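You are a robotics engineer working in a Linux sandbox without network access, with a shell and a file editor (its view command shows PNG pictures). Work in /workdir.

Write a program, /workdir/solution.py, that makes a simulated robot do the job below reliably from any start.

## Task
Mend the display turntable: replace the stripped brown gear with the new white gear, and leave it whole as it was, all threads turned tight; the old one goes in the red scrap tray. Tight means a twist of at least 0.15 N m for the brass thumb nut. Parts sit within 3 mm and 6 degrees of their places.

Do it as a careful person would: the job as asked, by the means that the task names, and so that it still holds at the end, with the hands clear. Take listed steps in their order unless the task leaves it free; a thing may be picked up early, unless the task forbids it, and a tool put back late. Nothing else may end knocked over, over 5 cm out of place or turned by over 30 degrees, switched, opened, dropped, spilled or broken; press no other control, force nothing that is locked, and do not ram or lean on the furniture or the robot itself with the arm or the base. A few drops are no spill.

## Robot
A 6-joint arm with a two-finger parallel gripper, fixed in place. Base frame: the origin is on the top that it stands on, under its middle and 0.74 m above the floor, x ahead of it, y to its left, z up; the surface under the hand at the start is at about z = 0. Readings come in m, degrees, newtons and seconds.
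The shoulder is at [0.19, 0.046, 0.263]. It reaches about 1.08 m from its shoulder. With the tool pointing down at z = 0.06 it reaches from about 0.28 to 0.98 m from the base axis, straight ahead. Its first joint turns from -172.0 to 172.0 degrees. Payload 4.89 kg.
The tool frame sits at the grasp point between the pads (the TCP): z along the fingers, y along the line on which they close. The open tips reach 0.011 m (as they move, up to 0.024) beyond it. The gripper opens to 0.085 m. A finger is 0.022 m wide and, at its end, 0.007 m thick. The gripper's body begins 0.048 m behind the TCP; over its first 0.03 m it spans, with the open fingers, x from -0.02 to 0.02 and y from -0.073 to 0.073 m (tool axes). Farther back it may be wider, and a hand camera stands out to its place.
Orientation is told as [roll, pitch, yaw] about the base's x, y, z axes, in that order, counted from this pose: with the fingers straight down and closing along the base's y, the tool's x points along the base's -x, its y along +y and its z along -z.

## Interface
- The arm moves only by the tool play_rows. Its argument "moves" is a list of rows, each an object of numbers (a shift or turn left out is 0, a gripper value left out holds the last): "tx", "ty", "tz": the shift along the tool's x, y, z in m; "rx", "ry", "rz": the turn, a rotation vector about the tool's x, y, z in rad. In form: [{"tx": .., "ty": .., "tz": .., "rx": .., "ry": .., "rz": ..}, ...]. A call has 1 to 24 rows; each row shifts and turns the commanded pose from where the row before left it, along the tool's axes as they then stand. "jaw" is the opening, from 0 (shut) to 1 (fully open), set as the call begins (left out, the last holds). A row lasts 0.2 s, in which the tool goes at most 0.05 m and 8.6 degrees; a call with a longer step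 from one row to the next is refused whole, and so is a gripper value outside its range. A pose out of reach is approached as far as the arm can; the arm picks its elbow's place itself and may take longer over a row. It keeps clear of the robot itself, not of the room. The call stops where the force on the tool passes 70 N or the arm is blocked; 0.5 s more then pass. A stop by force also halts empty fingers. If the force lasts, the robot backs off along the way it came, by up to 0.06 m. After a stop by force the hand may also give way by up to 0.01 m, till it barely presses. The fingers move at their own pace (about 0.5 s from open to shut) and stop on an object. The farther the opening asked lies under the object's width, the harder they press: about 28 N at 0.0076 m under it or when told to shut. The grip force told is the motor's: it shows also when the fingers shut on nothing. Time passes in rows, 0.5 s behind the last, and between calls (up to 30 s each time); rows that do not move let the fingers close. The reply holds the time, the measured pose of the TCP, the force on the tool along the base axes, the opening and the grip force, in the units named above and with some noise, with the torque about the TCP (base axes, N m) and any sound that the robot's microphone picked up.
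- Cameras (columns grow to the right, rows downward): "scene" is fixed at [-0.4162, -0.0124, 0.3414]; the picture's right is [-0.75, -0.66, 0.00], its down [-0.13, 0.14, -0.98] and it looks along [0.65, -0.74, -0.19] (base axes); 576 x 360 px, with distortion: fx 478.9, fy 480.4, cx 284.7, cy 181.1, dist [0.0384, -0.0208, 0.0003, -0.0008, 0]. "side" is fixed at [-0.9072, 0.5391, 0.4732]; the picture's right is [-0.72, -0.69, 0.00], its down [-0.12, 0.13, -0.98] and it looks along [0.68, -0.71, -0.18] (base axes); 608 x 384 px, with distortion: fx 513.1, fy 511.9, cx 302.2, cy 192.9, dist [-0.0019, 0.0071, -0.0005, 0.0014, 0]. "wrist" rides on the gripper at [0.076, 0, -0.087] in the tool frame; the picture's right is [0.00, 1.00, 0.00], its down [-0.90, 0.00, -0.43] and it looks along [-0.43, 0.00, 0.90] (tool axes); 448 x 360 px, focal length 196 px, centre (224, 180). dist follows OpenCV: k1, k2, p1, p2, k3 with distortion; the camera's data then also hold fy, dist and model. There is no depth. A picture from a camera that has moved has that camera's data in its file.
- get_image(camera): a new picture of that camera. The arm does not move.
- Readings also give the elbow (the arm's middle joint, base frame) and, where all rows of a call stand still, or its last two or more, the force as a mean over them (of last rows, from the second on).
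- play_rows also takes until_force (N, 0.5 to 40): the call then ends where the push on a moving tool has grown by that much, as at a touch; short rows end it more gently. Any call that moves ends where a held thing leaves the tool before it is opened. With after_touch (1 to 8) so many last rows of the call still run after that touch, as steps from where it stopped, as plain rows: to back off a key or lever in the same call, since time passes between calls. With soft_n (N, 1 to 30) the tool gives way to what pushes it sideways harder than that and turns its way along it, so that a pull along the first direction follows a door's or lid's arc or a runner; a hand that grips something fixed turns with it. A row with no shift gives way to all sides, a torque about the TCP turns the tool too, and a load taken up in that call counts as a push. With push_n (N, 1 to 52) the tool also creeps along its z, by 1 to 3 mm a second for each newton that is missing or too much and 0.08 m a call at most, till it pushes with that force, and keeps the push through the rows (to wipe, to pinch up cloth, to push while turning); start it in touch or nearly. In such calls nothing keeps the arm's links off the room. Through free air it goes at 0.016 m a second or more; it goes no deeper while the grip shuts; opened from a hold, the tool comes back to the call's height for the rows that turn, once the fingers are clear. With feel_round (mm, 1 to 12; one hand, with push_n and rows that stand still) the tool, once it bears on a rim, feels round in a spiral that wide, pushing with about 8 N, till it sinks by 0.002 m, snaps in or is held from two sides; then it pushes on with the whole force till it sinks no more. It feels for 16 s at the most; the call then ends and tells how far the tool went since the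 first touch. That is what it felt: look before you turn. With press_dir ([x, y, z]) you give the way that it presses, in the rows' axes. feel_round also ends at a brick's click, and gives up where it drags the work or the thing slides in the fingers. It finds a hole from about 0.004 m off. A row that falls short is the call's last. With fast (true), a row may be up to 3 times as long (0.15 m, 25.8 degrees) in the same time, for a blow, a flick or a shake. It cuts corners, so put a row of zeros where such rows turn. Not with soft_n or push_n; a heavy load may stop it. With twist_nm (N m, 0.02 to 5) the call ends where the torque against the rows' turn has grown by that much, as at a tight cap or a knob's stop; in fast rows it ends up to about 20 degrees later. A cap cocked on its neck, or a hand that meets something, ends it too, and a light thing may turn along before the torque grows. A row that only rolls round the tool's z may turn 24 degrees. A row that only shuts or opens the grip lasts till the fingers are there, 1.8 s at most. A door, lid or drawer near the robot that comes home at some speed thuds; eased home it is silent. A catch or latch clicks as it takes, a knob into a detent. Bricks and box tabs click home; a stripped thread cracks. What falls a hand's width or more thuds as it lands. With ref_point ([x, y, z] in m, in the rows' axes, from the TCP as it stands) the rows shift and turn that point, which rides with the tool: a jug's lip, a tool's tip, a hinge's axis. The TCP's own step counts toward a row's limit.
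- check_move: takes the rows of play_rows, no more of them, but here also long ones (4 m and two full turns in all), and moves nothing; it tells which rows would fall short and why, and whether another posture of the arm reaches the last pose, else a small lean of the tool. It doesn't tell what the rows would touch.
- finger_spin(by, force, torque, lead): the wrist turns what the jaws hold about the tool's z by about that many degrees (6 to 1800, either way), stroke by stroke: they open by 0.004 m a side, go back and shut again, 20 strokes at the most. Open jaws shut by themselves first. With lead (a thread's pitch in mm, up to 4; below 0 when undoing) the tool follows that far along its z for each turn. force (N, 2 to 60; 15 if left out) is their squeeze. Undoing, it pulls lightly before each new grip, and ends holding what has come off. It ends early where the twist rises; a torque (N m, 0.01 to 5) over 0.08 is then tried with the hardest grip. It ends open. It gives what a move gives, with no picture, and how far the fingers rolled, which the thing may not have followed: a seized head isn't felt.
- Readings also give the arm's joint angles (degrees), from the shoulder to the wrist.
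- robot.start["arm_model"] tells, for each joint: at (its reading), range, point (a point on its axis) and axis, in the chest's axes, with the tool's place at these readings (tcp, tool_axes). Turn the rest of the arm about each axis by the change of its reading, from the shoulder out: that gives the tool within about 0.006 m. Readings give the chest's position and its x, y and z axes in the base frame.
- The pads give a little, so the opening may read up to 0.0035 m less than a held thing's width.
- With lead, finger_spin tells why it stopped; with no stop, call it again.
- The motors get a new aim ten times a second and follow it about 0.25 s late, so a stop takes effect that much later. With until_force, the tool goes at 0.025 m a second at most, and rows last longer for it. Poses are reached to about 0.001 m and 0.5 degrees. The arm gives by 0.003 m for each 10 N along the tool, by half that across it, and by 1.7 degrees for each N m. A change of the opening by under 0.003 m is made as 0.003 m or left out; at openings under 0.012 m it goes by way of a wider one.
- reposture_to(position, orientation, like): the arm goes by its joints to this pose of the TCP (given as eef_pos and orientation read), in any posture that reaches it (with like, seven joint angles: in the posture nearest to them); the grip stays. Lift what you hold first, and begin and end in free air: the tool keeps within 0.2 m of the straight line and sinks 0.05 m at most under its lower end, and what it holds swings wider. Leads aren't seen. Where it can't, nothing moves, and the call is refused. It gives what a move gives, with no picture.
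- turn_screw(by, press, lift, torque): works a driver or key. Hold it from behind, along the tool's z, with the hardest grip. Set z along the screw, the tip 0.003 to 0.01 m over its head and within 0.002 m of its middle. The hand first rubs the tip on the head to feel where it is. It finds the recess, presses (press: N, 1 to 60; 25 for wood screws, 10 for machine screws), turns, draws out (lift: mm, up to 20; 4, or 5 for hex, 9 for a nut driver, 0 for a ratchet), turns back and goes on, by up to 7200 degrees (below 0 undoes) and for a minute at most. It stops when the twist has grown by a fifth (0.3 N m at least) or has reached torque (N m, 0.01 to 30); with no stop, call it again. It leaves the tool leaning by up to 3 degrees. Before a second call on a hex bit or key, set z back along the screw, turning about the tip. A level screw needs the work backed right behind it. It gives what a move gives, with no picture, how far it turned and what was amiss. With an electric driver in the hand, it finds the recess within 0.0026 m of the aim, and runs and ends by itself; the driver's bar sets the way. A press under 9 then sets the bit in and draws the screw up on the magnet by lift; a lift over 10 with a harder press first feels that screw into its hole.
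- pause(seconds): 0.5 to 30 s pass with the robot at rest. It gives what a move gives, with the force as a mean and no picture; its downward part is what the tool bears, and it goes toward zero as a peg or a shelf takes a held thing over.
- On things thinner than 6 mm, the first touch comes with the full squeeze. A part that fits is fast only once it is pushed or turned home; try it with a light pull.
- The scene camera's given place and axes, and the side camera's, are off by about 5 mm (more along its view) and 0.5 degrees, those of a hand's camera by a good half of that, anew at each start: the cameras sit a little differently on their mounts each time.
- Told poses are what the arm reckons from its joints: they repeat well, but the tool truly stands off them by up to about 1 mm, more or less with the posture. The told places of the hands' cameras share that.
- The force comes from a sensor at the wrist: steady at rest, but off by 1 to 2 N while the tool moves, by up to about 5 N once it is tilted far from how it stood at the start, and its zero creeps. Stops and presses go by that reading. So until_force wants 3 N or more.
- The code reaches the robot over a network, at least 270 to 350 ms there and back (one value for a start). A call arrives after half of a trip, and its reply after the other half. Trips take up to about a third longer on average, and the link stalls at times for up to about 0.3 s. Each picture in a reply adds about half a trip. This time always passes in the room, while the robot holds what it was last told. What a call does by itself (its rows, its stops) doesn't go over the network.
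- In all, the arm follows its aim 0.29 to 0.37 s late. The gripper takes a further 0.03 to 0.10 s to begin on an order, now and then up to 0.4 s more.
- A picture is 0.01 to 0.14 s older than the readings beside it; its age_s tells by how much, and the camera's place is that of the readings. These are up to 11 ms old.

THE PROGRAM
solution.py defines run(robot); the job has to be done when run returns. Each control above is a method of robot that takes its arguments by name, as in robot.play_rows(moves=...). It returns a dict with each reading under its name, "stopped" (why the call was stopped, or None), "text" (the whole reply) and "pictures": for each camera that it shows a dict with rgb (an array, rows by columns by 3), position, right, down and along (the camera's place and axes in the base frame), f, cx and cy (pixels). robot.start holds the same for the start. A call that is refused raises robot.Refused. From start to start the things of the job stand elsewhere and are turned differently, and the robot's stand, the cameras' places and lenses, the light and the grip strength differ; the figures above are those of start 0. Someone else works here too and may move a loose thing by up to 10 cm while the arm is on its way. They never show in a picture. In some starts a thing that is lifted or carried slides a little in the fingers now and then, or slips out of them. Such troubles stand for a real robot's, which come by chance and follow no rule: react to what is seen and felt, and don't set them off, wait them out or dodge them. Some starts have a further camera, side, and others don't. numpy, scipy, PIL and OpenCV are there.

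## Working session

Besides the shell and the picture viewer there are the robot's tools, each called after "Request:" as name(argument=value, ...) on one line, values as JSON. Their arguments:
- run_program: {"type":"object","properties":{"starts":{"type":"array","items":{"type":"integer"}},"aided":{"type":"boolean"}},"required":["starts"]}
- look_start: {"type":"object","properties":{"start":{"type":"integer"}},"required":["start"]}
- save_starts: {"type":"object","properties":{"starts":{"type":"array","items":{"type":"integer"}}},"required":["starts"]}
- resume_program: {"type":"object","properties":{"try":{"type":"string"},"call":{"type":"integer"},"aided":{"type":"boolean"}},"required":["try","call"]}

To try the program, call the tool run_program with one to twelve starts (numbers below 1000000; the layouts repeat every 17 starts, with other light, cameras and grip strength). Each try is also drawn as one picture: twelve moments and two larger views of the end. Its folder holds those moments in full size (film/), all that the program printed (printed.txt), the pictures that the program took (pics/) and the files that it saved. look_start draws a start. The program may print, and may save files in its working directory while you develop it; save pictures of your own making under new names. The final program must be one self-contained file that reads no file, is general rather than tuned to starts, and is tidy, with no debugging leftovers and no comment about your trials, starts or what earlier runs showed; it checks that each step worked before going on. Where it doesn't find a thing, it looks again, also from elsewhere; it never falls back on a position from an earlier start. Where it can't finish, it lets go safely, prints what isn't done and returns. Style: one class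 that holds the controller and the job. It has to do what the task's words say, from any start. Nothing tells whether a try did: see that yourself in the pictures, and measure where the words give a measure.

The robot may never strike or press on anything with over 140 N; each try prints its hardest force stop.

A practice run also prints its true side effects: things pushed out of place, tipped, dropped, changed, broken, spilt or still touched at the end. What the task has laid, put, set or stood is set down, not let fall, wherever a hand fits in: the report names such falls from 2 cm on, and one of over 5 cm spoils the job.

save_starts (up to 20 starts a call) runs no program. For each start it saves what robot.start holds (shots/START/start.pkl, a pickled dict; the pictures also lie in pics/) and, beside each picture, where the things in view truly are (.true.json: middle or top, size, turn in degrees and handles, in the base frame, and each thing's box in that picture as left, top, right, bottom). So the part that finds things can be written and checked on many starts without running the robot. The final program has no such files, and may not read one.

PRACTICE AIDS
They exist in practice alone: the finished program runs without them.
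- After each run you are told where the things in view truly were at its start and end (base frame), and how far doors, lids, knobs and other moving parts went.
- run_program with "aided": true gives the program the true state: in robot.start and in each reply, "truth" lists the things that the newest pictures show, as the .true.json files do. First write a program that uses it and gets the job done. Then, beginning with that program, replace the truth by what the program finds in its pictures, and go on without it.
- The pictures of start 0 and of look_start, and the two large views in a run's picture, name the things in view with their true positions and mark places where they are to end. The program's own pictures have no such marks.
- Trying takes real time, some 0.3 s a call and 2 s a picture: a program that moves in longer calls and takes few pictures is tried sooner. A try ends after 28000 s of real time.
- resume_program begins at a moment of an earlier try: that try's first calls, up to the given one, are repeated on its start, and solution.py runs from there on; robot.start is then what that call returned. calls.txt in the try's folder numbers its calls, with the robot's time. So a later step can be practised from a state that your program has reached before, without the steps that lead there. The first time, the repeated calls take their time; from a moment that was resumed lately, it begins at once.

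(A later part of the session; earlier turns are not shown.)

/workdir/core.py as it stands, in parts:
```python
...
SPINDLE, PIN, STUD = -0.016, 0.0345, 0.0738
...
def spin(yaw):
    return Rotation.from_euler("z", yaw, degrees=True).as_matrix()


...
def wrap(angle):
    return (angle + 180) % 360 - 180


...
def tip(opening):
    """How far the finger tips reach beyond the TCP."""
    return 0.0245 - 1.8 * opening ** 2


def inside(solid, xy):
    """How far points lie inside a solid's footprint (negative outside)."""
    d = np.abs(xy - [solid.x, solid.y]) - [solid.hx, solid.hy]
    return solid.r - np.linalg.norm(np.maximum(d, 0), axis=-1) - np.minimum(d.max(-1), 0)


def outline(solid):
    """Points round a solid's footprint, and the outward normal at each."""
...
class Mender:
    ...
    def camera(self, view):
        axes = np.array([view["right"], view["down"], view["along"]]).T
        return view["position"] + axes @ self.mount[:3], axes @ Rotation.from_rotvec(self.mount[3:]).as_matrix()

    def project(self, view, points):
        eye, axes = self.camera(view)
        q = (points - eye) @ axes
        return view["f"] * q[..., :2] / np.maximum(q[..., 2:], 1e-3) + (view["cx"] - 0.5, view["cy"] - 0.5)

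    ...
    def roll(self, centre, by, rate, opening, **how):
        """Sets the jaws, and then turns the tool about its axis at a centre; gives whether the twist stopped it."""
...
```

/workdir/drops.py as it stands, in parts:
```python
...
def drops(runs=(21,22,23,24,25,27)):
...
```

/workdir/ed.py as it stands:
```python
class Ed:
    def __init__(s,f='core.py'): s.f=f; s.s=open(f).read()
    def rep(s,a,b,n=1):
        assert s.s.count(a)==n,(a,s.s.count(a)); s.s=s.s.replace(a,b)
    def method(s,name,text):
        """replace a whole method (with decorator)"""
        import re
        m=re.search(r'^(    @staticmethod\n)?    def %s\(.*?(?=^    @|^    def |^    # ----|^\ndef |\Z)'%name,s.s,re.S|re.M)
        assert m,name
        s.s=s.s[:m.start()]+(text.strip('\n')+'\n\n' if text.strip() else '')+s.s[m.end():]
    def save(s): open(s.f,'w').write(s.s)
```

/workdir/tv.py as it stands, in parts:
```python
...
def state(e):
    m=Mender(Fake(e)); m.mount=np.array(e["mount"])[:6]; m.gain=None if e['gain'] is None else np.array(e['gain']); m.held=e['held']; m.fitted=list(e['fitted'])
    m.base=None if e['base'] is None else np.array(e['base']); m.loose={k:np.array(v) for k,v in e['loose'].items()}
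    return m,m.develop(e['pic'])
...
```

View /workdir/tmp/m1.png

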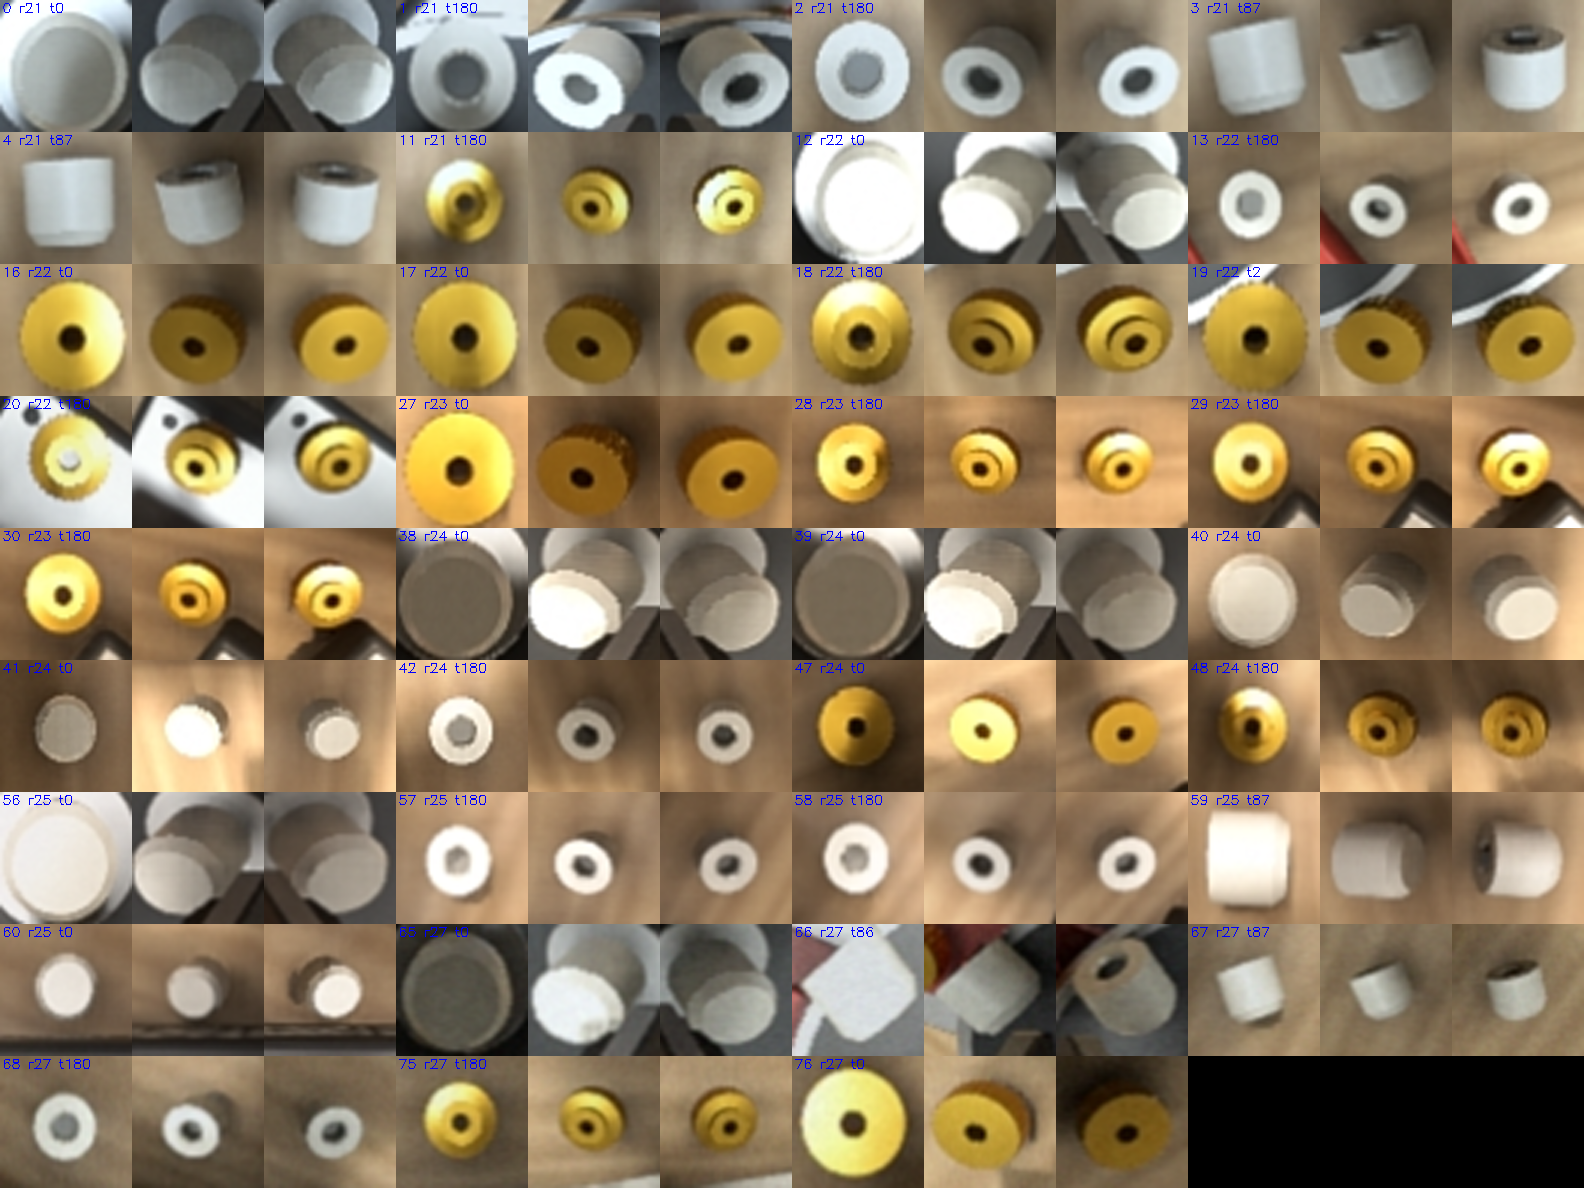

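View /workdir/tmp/m.png

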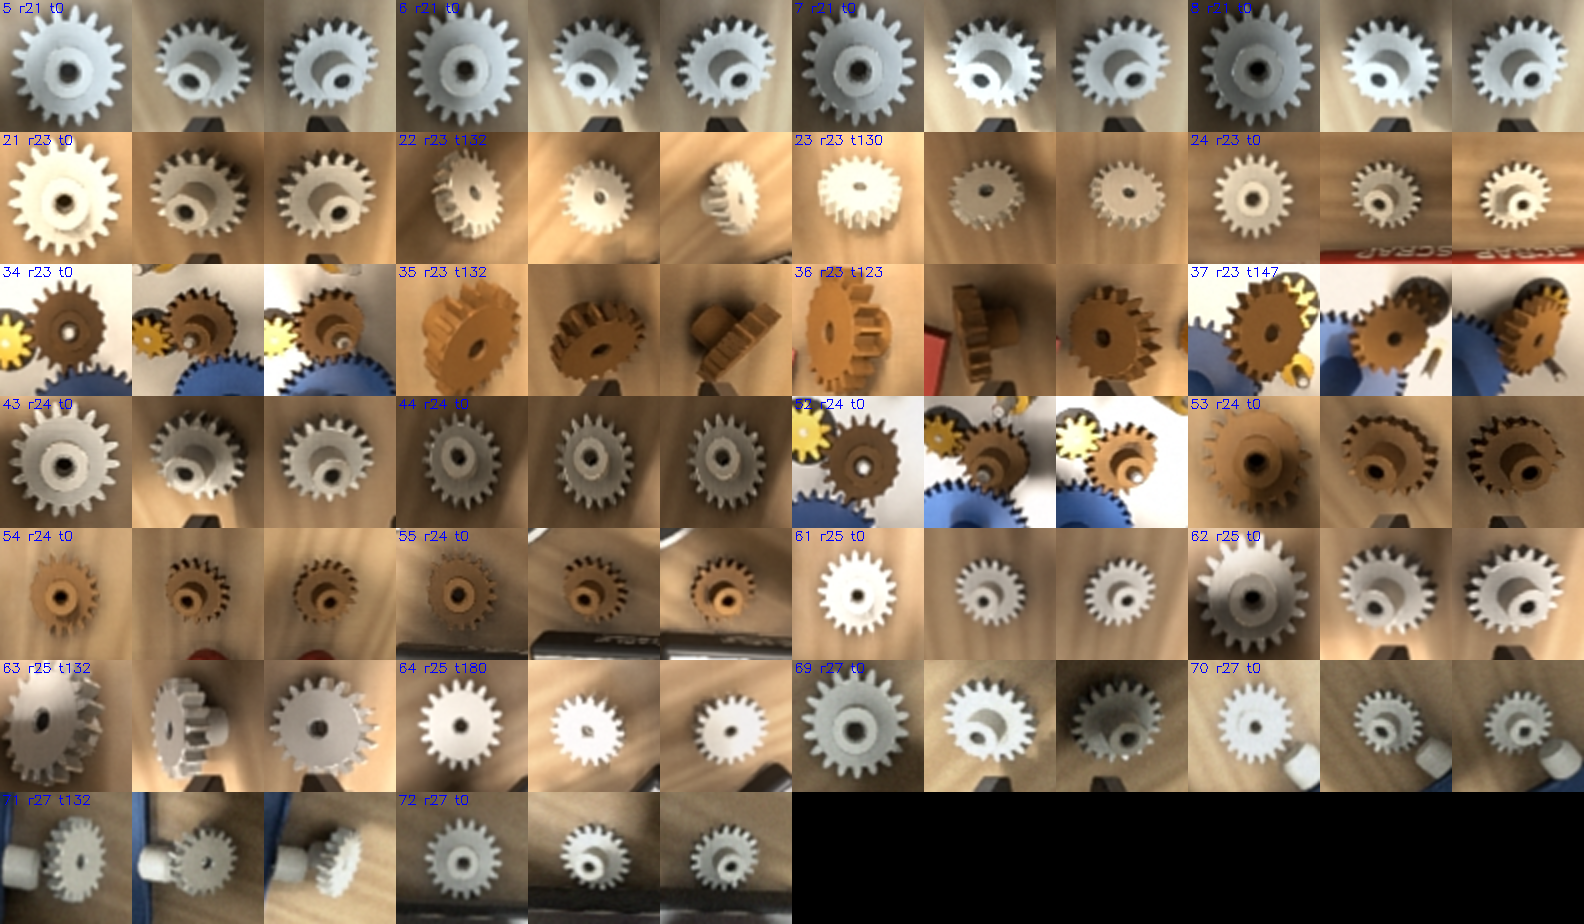

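```bash
cd /workdir
python3 - <<'E'
from ed import Ed
e=Ed()
e.rep("return 0.0245 - 1.8 * opening ** 2","return 0.025 - 1.8 * opening ** 2")
e.rep("tip(self.opening) + 0.0005","tip(self.opening)")
e.save()
E
cat > att.py <<'E'
from drops import *
import time,pickle
S=Solid
BODY={'cap':[S(0,0,0,0.0145,0.0099),S(0,0,0.0145,0.017,0.0087),S(0,0,0,0,0.0042)],
 'near nut':[S(0,0,0.0065,0.014,0.0123),S(0,0,0,0.0045,0.007),S(0,0,0,0,0.0031),S(0,0,0.014,0.014,0.0031)],
 'white gear':[S(0,0,0,0.008,0.0178,soft=0.004),S(0,0,0.008,0.021,0.0075),S(0,0,0,0,0.0031),S(0,0,0.021,0.021,0.0031)],
 'platter':[S(0,0,0,0.005,0.0645),S(0,0,0.006,0.006,0.0617),S(0,0,0.006,0.018,0.0157),S(0,0,0.018,0.018,0.004)],
 'bridge':[S(0,0,0,0.008,hx=0.0882,hy=0.019),S(SPINDLE,0,0.008,0.008,0.0118),S(PIN,0,0.008,0.008,0.0031),S(0.05,0,0.008,0.02,hx=0.006,hy=0.006)]}
BODY['brown gear']=BODY['white gear']
NO=12
def contours(view,sig):
    im=np.log(view['rgb'].astype(np.float32)+12)
    im=cv2.GaussianBlur(im,(0,0),sig)
    gx,gy=(cv2.Sobel(im,-1,*d,scale=1/8) for d in((1,0),(0,1)))
    a=np.arange(NO)*np.pi/NO
    g=np.array([np.linalg.norm(gx*np.cos(t)+gy*np.sin(t),axis=-1) for t in a])*sig
    s=np.maximum(g-np.roll(g,NO//2,0),0)
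    # thin
    out=[]
    for t,si,gi in zip(a,s,g):
        M=lambda k:cv2.warpAffine(gi,np.float32([[1,0,k*np.cos(t)],[0,1,k*np.sin(t)]]),gi.shape[::-1],borderMode=cv2.BORDER_REPLICATE)
        ridge=np.clip((gi-0.5*(M(2*sig)+M(-2*sig)))/(gi+1e-4)/0.5,0,1)
        out.append(ridge*si/(si+G0))
    return (np.array(out)-S0)*view['free']
G0,S0=0.04,0.25
def wire(solids,eye):
    """visible edge points, tangents, lengths, softness in the part frame"""
    rows=[]
    for s in solids:
        if s.r:
            t=np.linspace(0,2*np.pi,int(12+s.r*1200),endpoint=False); n=np.c_[np.cos(t),np.sin(t)]; xy=n*s.r+[s.x,s.y]; L=2*np.pi*s.r/len(t)
        else:
            xy,n=outline(s); L=4*(s.hx+s.hy)/len(xy)
        for z in {s.z0,s.z1}:
            rows.append(np.c_[xy,np.full(len(xy),z),-n[:,1],n[:,0],np.zeros(len(xy)),np.full((len(xy),2),(L,s.soft))])
        if s.r and s.z1>s.z0:
            d=eye[:2]-[s.x,s.y]; D=np.linalg.norm(d)
            if D>s.r:
                k=int((s.z1-s.z0)/0.003)+1
                for t in np.arctan2(d[1],d[0])+np.array([-1,1])*np.arccos(s.r/D):
                    rows.append([(s.x+s.r*np.cos(t),s.y+s.r*np.sin(t),s.z0+(i+.5)*(s.z1-s.z0)/k,0,0,1,(s.z1-s.z0)/k,s.soft) for i in range(k)])
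    w=np.vstack(rows); d=eye-w[:,:3]; d/=np.linalg.norm(d,axis=1)[:,None]
    ray=w[:,:3]+np.array([.001,.002,.004,.007,.011,.016,.022])[:,None,None]*d
    hid=np.zeros(len(w),bool)
    for s in solids: hid|=((inside(s,ray[...,:2])>1e-4)&(ray[...,2]>s.z0)&(ray[...,2]<s.z1)).any(0)
    return w[~hid]
def score(m,views,solids,centre,R,shifts,level):
    tot=np.zeros(len(shifts)); n=0
    for v in views:
        w=wire(solids,(m.camera(v)[0]-centre)@R)
        P=w[:,:3]@R.T+centre; u=m.project(v,P); t=m.project(v,P+0.001*w[:,3:6]@R.T)-u
        sc=np.linalg.norm(t,axis=1); L=w[:,6]*sc/sc.max()*1000
        o=np.round(np.arctan2(t[:,0],-t[:,1])*NO/np.pi).astype(int)%NO
        q=m.project(v,P+shifts[:,None]).round().astype(int)
        lev=np.maximum(level,2*(w[:,7]>0))
        tot+=v['con'][lev,o,np.clip(q[...,1],0,359),np.clip(q[...,0],0,447)]@L; n+=L.sum()
    return tot,n
def grid(a,z,step):
    r=np.arange(-a,a+1e-6,step); return np.stack(np.meshgrid(r,r,np.arange(z[0],z[1]+1e-6,step)),-1).reshape(-1,3)
def rot(tilt,az): return spin(az)@Rotation.from_euler('y',tilt,degrees=True).as_matrix()
TILTS={'cap':[87],'near nut':[50,90],'white gear':[90,132],'brown gear':[90,132],'platter':[],'bridge':[]}
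def examine(m,views,name,guess,zr,yaw=0):
    solids=BODY[name]; H=max(s.z1 for s in solids)/2; solids=[s._replace(z0=s.z0-H,z1=s.z1-H) for s in solids]
    for v in views: v['con']=np.array([contours(v,s) for s in(0.7,1.2,2.0)])
    atts=[(0,yaw),(180,yaw)]+[(t,a) for t in TILTS[name] for a in range(0,360,20)]
    if name=='bridge': atts=[(0,yaw),(0,yaw+180)]
    res=[]
    for t,a in atts:
        sh=grid(0.006,zr,0.0015); s,n=score(m,views,solids,guess,rot(t,a),sh,1); res.append((s.max(),t,a,guess+sh[s.argmax()]))
    res.sort(key=lambda r:-r[0]); out=[]
    keep=res[:4]+[r for r in res[4:] if r[1] in(0,180)]
    for _,t,a,c in keep:
        best=[]
        for dt,da in ([(0,0)] if t in(0,180) else [(x,y) for x in(-8,0,8) for y in(-7,0,7)]):
            sh=grid(0.0015,(-0.002,0.002),0.0005); s,n=score(m,views,solids,c,rot(t+dt,a+da),sh,0); best.append((s.max(),s.max()/n,t+dt,a+da,c+sh[s.argmax()]))
        out.append(max(best,key=lambda r:r[0]))
    out.sort(key=lambda r:-r[0]); return out
if __name__=='__main__':
    import sys
    from multiprocessing import Pool
    D=drops()
    def one(k):
        d=D[k]; ms=[state(e) for e in d['es'][:3]]; m=ms[0][0]; views=[v for _,v in ms]
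        g=d['c']+np.random.default_rng(k).uniform(-.003,.003,3); t0=time.time()
        out=examine(m,views,d['name'],g,(-0.008,0.008),d['t']['yaw']); b=out[0]; tt=d['t']['tilt']
        alt=[o for o in out if abs(o[2]-b[2])>25 or (20<b[2]<160 and abs(wrap(o[3]-b[3]))>60)]
        return '%s%2d %-10s true %3d got %3d az %4d s %4.0f m %.2f alt %s err %s'%('  ' if abs(b[2]-tt)<20 else '!!',k,d['name'],tt,b[2],b[3],b[0],b[1],[(round(o[0]),o[2]) for o in alt[:1]],((b[4]-d['c'])*1000).round().astype(int))
    with Pool() as p:
        for l in p.map(one,range(len(D))): print(l)
E
nproc; time python3 att.py
```

```text
2
!! 0 cap        true   0 got 180 az   -2 s   60 m 0.17 alt [(58, 0)] err [ 1  1 -2]
   1 cap        true 180 got 180 az  -70 s  115 m 0.31 alt [(57, 0)] err [1 1 1]
   2 cap        true 180 got 180 az -117 s  130 m 0.36 alt [(83, 0)] err [1 1 0]
   3 cap        true  87 got  87 az    0 s   76 m 0.23 alt [(47, 95)] err [1 1 1]
   4 cap        true  87 got  87 az  347 s   66 m 0.20 alt [(36, 95)] err [1 1 1]
   5 white gear true   0 got   0 az  -99 s   70 m 0.11 alt [(69, 140)] err [1 0 1]
!! 6 white gear true   0 got 140 az   -7 s   62 m 0.12 alt [(57, 0)] err [ 6  1 -2]
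!! 7 white gear true   0 got 140 az   -7 s   68 m 0.13 alt [(56, 0)] err [ 6  0 -2]
   8 white gear true   0 got   0 az  -34 s   63 m 0.10 alt [(59, 180)] err [0 1 1]
   9 platter    true   0 got   0 az   -4 s  444 m 0.18 alt [(16, 180)] err [1 1 0]
  10 platter    true   0 got   0 az   -4 s  557 m 0.22 alt [(96, 180)] err [ 1  1 -1]
  11 near nut   true 180 got 180 az   -7 s  155 m 0.28 alt [(82, 0)] err [1 1 2]
  12 cap        true   0 got   0 az -140 s   47 m 0.10 alt [(33, 180)] err [ 2 -2  1]
  13 cap        true 180 got 180 az  145 s  157 m 0.42 alt [(109, 0)] err [ 1 -1  0]
  14 platter    true   0 got   0 az -147 s  415 m 0.16 alt [(16, 180)] err [ 0 -1  0]
  15 platter    true   0 got   0 az -146 s  626 m 0.24 alt [(250, 180)] err [ 1 -1  0]
  16 near nut   true   0 got   0 az -161 s  121 m 0.32 alt [(65, 180)] err [ 1 -1  1]
  17 near nut   true   0 got   0 az -108 s  124 m 0.32 alt [(69, 180)] err [ 1 -2  0]
  18 near nut   true 180 got 180 az  -17 s  190 m 0.34 alt [(136, 0)] err [ 1 -1  2]
  19 near nut   true   2 got   0 az  -82 s  111 m 0.28 alt [(59, 180)] err [ 1 -1  0]
  20 near nut   true 180 got 180 az  144 s  157 m 0.28 alt [(106, 0)] err [ 0 -1  1]
  21 white gear true   0 got   0 az   95 s   73 m 0.11 alt [(62, 132)] err [-1 -1  1]
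  22 white gear true 132 got 132 az  247 s  186 m 0.35 alt [(99, 180)] err [ 0 -2  0]
  23 white gear true 130 got 124 az  260 s  192 m 0.35 alt [(113, 180)] err [ 0 -3  3]
  24 white gear true   0 got   0 az  -35 s  254 m 0.37 alt [(212, 180)] err [ 0 -1  0]
  25 platter    true   0 got   0 az -118 s  458 m 0.18 alt [(51, 180)] err [ 0 -1  0]
  26 platter    true   0 got   0 az -118 s  571 m 0.22 alt [(216, 180)] err [-1 -1 -1]
  27 near nut   true   0 got   0 az -114 s   98 m 0.26 alt [(47, 180)] err [-1 -2  0]
  28 near nut   true 180 got 180 az  105 s  182 m 0.32 alt [(124, 0)] err [ 0 -2  2]
  29 near nut   true 180 got 180 az  -10 s  186 m 0.33 alt [(122, 0)] err [ 0 -1  1]
  30 near nut   true 180 got 180 az  179 s  182 m 0.33 alt [(121, 0)] err [ 0 -1  1]
  31 bridge     true   0 got   0 az -116 s  469 m 0.26 alt [] err [ 0 -1  0]
  32 bridge     true   0 got   0 az -113 s  320 m 0.24 alt [] err [ 0 -2  0]
!!33 bridge     true 170 got   0 az -132 s   82 m 0.04 alt [] err [-1 -2  8]
  34 brown gear true   0 got   0 az -135 s  158 m 0.23 alt [(138, 140)] err [ 0  1 -2]
  35 brown gear true 132 got 132 az  140 s  103 m 0.21 alt [(76, 140)] err [0 0 1]
  36 brown gear true 123 got 124 az   -7 s   81 m 0.17 alt [(5, 180)] err [-1 -2 -2]
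  37 brown gear true 147 got 140 az   47 s  134 m 0.27 alt [(80, 140)] err [0 0 2]
  38 cap        true   0 got   0 az  -84 s   62 m 0.13 alt [(59, 180)] err [-2 -1  0]
!!39 cap        true   0 got 180 az -102 s   59 m 0.16 alt [(53, 0)] err [-1  0 -1]
  40 cap        true   0 got   0 az -102 s   80 m 0.16 alt [(66, 180)] err [-1 -1  0]
  41 cap        true   0 got   0 az  116 s  104 m 0.20 alt [(102, 180)] err [ 0  0 -1]
  42 cap        true 180 got 180 az -108 s  174 m 0.47 alt [(136, 0)] err [-1 -1  0]
  43 white gear true   0 got   0 az   25 s   68 m 0.10 alt [(58, 140)] err [-1 -1  0]
  44 white gear true   0 got   0 az   39 s  251 m 0.38 alt [(159, 140)] err [ -2   1 -10]
  45 platter    true   0 got   0 az  -68 s  438 m 0.17 alt [(31, 180)] err [-1 -1 -1]
  46 platter    true   0 got   0 az  -68 s  591 m 0.23 alt [(192, 180)] err [-1 -1  0]
  47 near nut   true   0 got   0 az  -47 s  148 m 0.39 alt [(75, 180)] err [0 0 1]
  48 near nut   true 180 got 180 az  135 s  135 m 0.24 alt [(111, 0)] err [-1  0  2]
  49 bridge     true   0 got   0 az  -68 s  520 m 0.27 alt [] err [ 0 -1  0]
  50 bridge     true   0 got   0 az  -66 s  494 m 0.33 alt [] err [ 0 -1  0]
!!51 bridge     true 135 got   0 az  -63 s   68 m 0.04 alt [] err [1 0 6]
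  52 brown gear true   0 got   0 az  -68 s  151 m 0.22 alt [(128, 132)] err [-2 -1 -2]
  53 brown gear true   0 got   0 az  118 s  134 m 0.20 alt [(82, 180)] err [1 0 0]
  54 brown gear true   0 got   0 az  -87 s  185 m 0.27 alt [(120, 180)] err [-2 -1  0]
  55 brown gear true   0 got   0 az   30 s  128 m 0.18 alt [(63, 132)] err [  1  -1 -11]
!!56 cap        true   0 got 180 az  -70 s   37 m 0.10 alt [(31, 0)] err [-1  0 -1]
  57 cap        true 180 got 180 az -174 s  147 m 0.40 alt [(104, 0)] err [-1 -1  0]
  58 cap        true 180 got 180 az -173 s  158 m 0.43 alt [(109, 0)] err [-1  0  0]
  59 cap        true  87 got  87 az  347 s   52 m 0.15 alt [(39, 87)] err [-1 -1  0]
  60 cap        true   0 got   0 az  179 s  131 m 0.26 alt [(72, 180)] err [-2 -1  0]
  61 white gear true   0 got   0 az  -27 s  208 m 0.30 alt [(198, 140)] err [ 0 -1  1]
  62 white gear true   0 got   0 az  -81 s   52 m 0.08 alt [(41, 140)] err [ 0 -1  0]
  63 white gear true 132 got 132 az  333 s   63 m 0.12 alt [(0, 180)] err [-1 -2  1]
!!64 white gear true 180 got 140 az  340 s  211 m 0.39 alt [(194, 180)] err [ 5 -2  3]
  65 cap        true   0 got   0 az  -69 s   52 m 0.11 alt [(50, 180)] err [-1 -1  0]
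  66 cap        true  86 got  87 az   80 s   76 m 0.20 alt [(34, 95)] err [-1  0  1]
  67 cap        true  87 got  87 az  313 s   93 m 0.25 alt [(63, 0)] err [-1  0  1]
  68 cap        true 180 got 180 az -115 s  144 m 0.38 alt [(96, 0)] err [-1  0  0]
  69 white gear true   0 got   0 az  -62 s   87 m 0.13 alt [(74, 140)] err [-1 -1  0]
  70 white gear true   0 got   0 az  -86 s  240 m 0.34 alt [(229, 180)] err [-1  0  0]
  71 white gear true 132 got 132 az  100 s  157 m 0.31 alt [(112, 140)] err [0 0 1]
  72 white gear true   0 got   0 az -111 s  291 m 0.41 alt [(252, 180)] err [-2 -1  0]
  73 platter    true   0 got   0 az  -67 s  453 m 0.18 alt [(72, 180)] err [-1  0 -1]
  74 platter    true   0 got   0 az  -70 s  591 m 0.23 alt [(78, 180)] err [-1  0 -1]
  75 near nut   true 180 got 180 az  -67 s  155 m 0.27 alt [(117, 0)] err [0 0 1]
  76 near nut   true   0 got   0 az  115 s  134 m 0.34 alt [(82, 180)] err [-1 -1  0]
real	1m7.577s
user	2m2.650s
sys	0m4.582s
```

```bash
cd /workdir; python3 - <<'E'
from ed import Ed
e=Ed('att.py')
e.rep("lev=np.maximum(level,2*(w[:,7]>0))","lev=np.maximum(level,np.searchsorted([1,1.6,2.6],600*w[:,7]*sc.max()))")
e.rep("for s in(0.7,1.2,2.0)]","for s in(0.7,1.2,2.0,3.2)]")
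e.rep("d['es'][:3]","[d['es'][i] for i in (0,3,4)]")
e.rep("        for l in p.map(one,range(len(D))): print(l)","        for l in p.map(one,[k for k in range(len(D)) if D[k]['name'].split()[-1] in sys.argv[1:]]): print(l)")
e.save()
E
cat > att2.py <<'E'
from att import *
import sys
D=drops(); name=sys.argv[1]; items=[]
for k,d in enumerate(D):
    if d['name']!=name or d['t']['tilt'] not in(0,180): continue
    ms=[state(e) for e in d['es']]; m=ms[0][0]; views=[v for _,v in ms]
    for v in views: v['con']=np.array([contours(v,s) for s in(0.7,)])
    items.append([m,views,d['c'].copy(),rot(d['t']['tilt'],0)])
def tot(solids,H,move=False):
    solids=[s._replace(z0=s.z0-H,z1=s.z1-H) for s in solids]; T=0
    for it in items:
        m,views,c,R=it; sh=grid(0.002,(-0.002,0.002),0.0005) if move else grid(0.0003,(-0.0003,0.0003),0.0003)
        s,n=score(m,views,solids,c,R,sh,0); T+=s.max()
        if move: it[2]=c+sh[s.argmax()]
    return T
if name=='cap':
    f=lambda p:[S(0,0,0,p[0],p[1]),S(0,0,p[0],p[2],p[3]),S(0,0,p[4],p[4],p[5]),S(0,0,0,0,p[6])]; p=np.array([13,9.6,15,10,17,8.7,4.2]); H=.0085
else:
    f=lambda p:[S(0,0,p[0],0.014,p[1]),S(0,0,0,p[2],p[3]),S(0,0,0,0,p[4]),S(0,0,.014,.014,p[4])]; p=np.array([6.5,12.3,4.5,7,3.1]); H=.007
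for it in range(2):
    best=tot(f(p/1000),H,True)
    for i in range(len(p)):
        for st in (0.8,-0.8,0.3,-0.3):
            while True:
                q=p.copy(); q[i]+=st; t=tot(f(q/1000),H)
                if t>best: best,p=t,q
                else: break
    print(name,round(best),p)
E
(python3 att2.py cap & python3 att2.py "near nut"; wait); python3 att.py gear
```

```text
near nut 3151 [ 5.7 12.   5.3  7.   2.8]
near nut 3213 [ 4.9 12.   5.3  7.   2.8]
cap 5503 [14.9 10.1 14.7 10.3 17.3  8.2  4.2]
cap 5696 [14.7 10.1 14.7 10.3 17.6  8.2  4.2]
   5 white gear true   0 got   0 az  -99 s  220 m 0.34 alt [(199, 180)] err [2 1 1]
   6 white gear true   0 got   0 az  -13 s  224 m 0.34 alt [(169, 180)] err [1 1 1]
   7 white gear true   0 got   0 az    6 s  226 m 0.34 alt [(170, 180)] err [1 0 1]
   8 white gear true   0 got   0 az  -34 s  180 m 0.27 alt [(137, 180)] err [1 1 0]
  21 white gear true   0 got   0 az   95 s  234 m 0.35 alt [(177, 180)] err [-1 -1  1]
  22 white gear true 132 got 132 az  253 s  161 m 0.31 alt [(77, 180)] err [ 0 -1  1]
  23 white gear true 130 got 132 az  260 s  165 m 0.31 alt [(104, 180)] err [ 0 -2  2]
  24 white gear true   0 got   0 az  -35 s  295 m 0.43 alt [(248, 140)] err [ 0 -1  1]
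!!34 brown gear true   0 got 180 az -135 s  174 m 0.35 alt [(170, 0)] err [ -1   0 -12]
  35 brown gear true 132 got 132 az  147 s  153 m 0.31 alt [(113, 180)] err [-1 -1  2]
  36 brown gear true 123 got 140 az    0 s   94 m 0.19 alt [(70, 180)] err [ 1  1 -4]
!!37 brown gear true 147 got 180 az  126 s  135 m 0.28 alt [(134, 140)] err [-4 -3 -2]
  43 white gear true   0 got   0 az   25 s  238 m 0.35 alt [(177, 180)] err [-1  0  1]
  44 white gear true   0 got   0 az   39 s  282 m 0.42 alt [(237, 140)] err [-1  0 -1]
  52 brown gear true   0 got   0 az  -68 s  166 m 0.24 alt [(155, 140)] err [-2 -2 -1]
  53 brown gear true   0 got   0 az  118 s  174 m 0.26 alt [(132, 180)] err [1 0 0]
  54 brown gear true   0 got   0 az  -87 s  205 m 0.29 alt [(125, 180)] err [-2 -1  1]
  55 brown gear true   0 got   0 az   30 s  196 m 0.28 alt [(140, 180)] err [ 0 -2  0]
  61 white gear true   0 got   0 az  -27 s  160 m 0.23 alt [(140, 180)] err [ 0 -1  0]
  62 white gear true   0 got   0 az  -81 s  142 m 0.22 alt [(86, 180)] err [ 0 -1  0]
  63 white gear true 132 got 124 az  333 s  116 m 0.24 alt [(73, 180)] err [0 0 3]
  64 white gear true 180 got 180 az   99 s  277 m 0.58 alt [(244, 140)] err [-1  0  0]
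  69 white gear true   0 got   0 az  -62 s  274 m 0.39 alt [(225, 180)] err [-1 -1  1]
  70 white gear true   0 got   0 az  -86 s  157 m 0.22 alt [(150, 140)] err [0 0 0]
  71 white gear true 132 got 132 az  107 s  177 m 0.35 alt [(67, 180)] err [-1  0  3]
  72 white gear true   0 got   0 az -111 s  326 m 0.46 alt [(233, 180)] err [-1 -1  2]
```

```bash
cd /workdir; cat > t11.py <<'E'
from drops import *
D=drops()
for k,d in enumerate(D):
    if d['name']=='brown gear':
        out=[]
        for e in [d['search']]+d['es'][:2]:
            m,v=state(e); im=v['rgb']*m.gain
            ps=[d['c']+np.array([np.cos(a),np.sin(a),0])*0.008 for a in np.arange(0,6.28,.5)]
            u=m.project(v,np.array(ps)).round().astype(int).clip(0,[447,359]); c=np.median(im[u[:,1],u[:,0]],0); out.append((int(c[1]),(c[[0,2]]/c[1]).round(2)))
        m,v=state(d['es'][0]); im=v['rgb']*m.gain; w=im[v['wood']&(v['free']>0)]; h=w[:,[0,2]]/w[:,1:2]
        print(k,d['t']['tilt'],out,'wood',np.percentile(h,[2,98],axis=0).round(2).tolist())
E
python3 t11.py
```

```text
34 0 [(46, array([1.43, 0.61])), (71, array([1.38, 0.64])), (66, array([1.38, 0.57]))] wood [[1.14, 0.62], [1.34, 0.81]]
35 132 [(75, array([1.43, 0.5 ])), (90, array([1.49, 0.47])), (61, array([1.37, 0.51]))] wood [[1.13, 0.65], [1.31, 0.77]]
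36 123 [(75, array([1.45, 0.49])), (124, array([1.44, 0.51])), (37, array([1.58, 0.47]))] wood [[1.09, 0.66], [1.31, 0.79]]
37 147 [(51, array([1.38, 0.59])), (87, array([1.43, 0.52])), (86, array([1.4 , 0.58]))] wood [[1.13, 0.65], [1.31, 0.81]]
52 0 [(46, array([1.45, 0.58])), (67, array([1.32, 0.67])), (64, array([1.35, 0.65]))] wood [[1.14, 0.68], [1.3, 0.84]]
53 0 [(107, array([1.35, 0.61])), (90, array([1.41, 0.61])), (51, array([1.49, 0.5 ]))] wood [[1.15, 0.66], [1.3, 0.8]]
54 0 [(78, array([1.34, 0.62])), (113, array([1.33, 0.65])), (78, array([1.33, 0.66]))] wood [[1.16, 0.7], [1.26, 0.8]]
55 0 [(88, array([1.33, 0.67])), (83, array([1.35, 0.62])), (68, array([1.34, 0.66]))] wood [[1.12, 0.69], [1.28, 0.82]]
```

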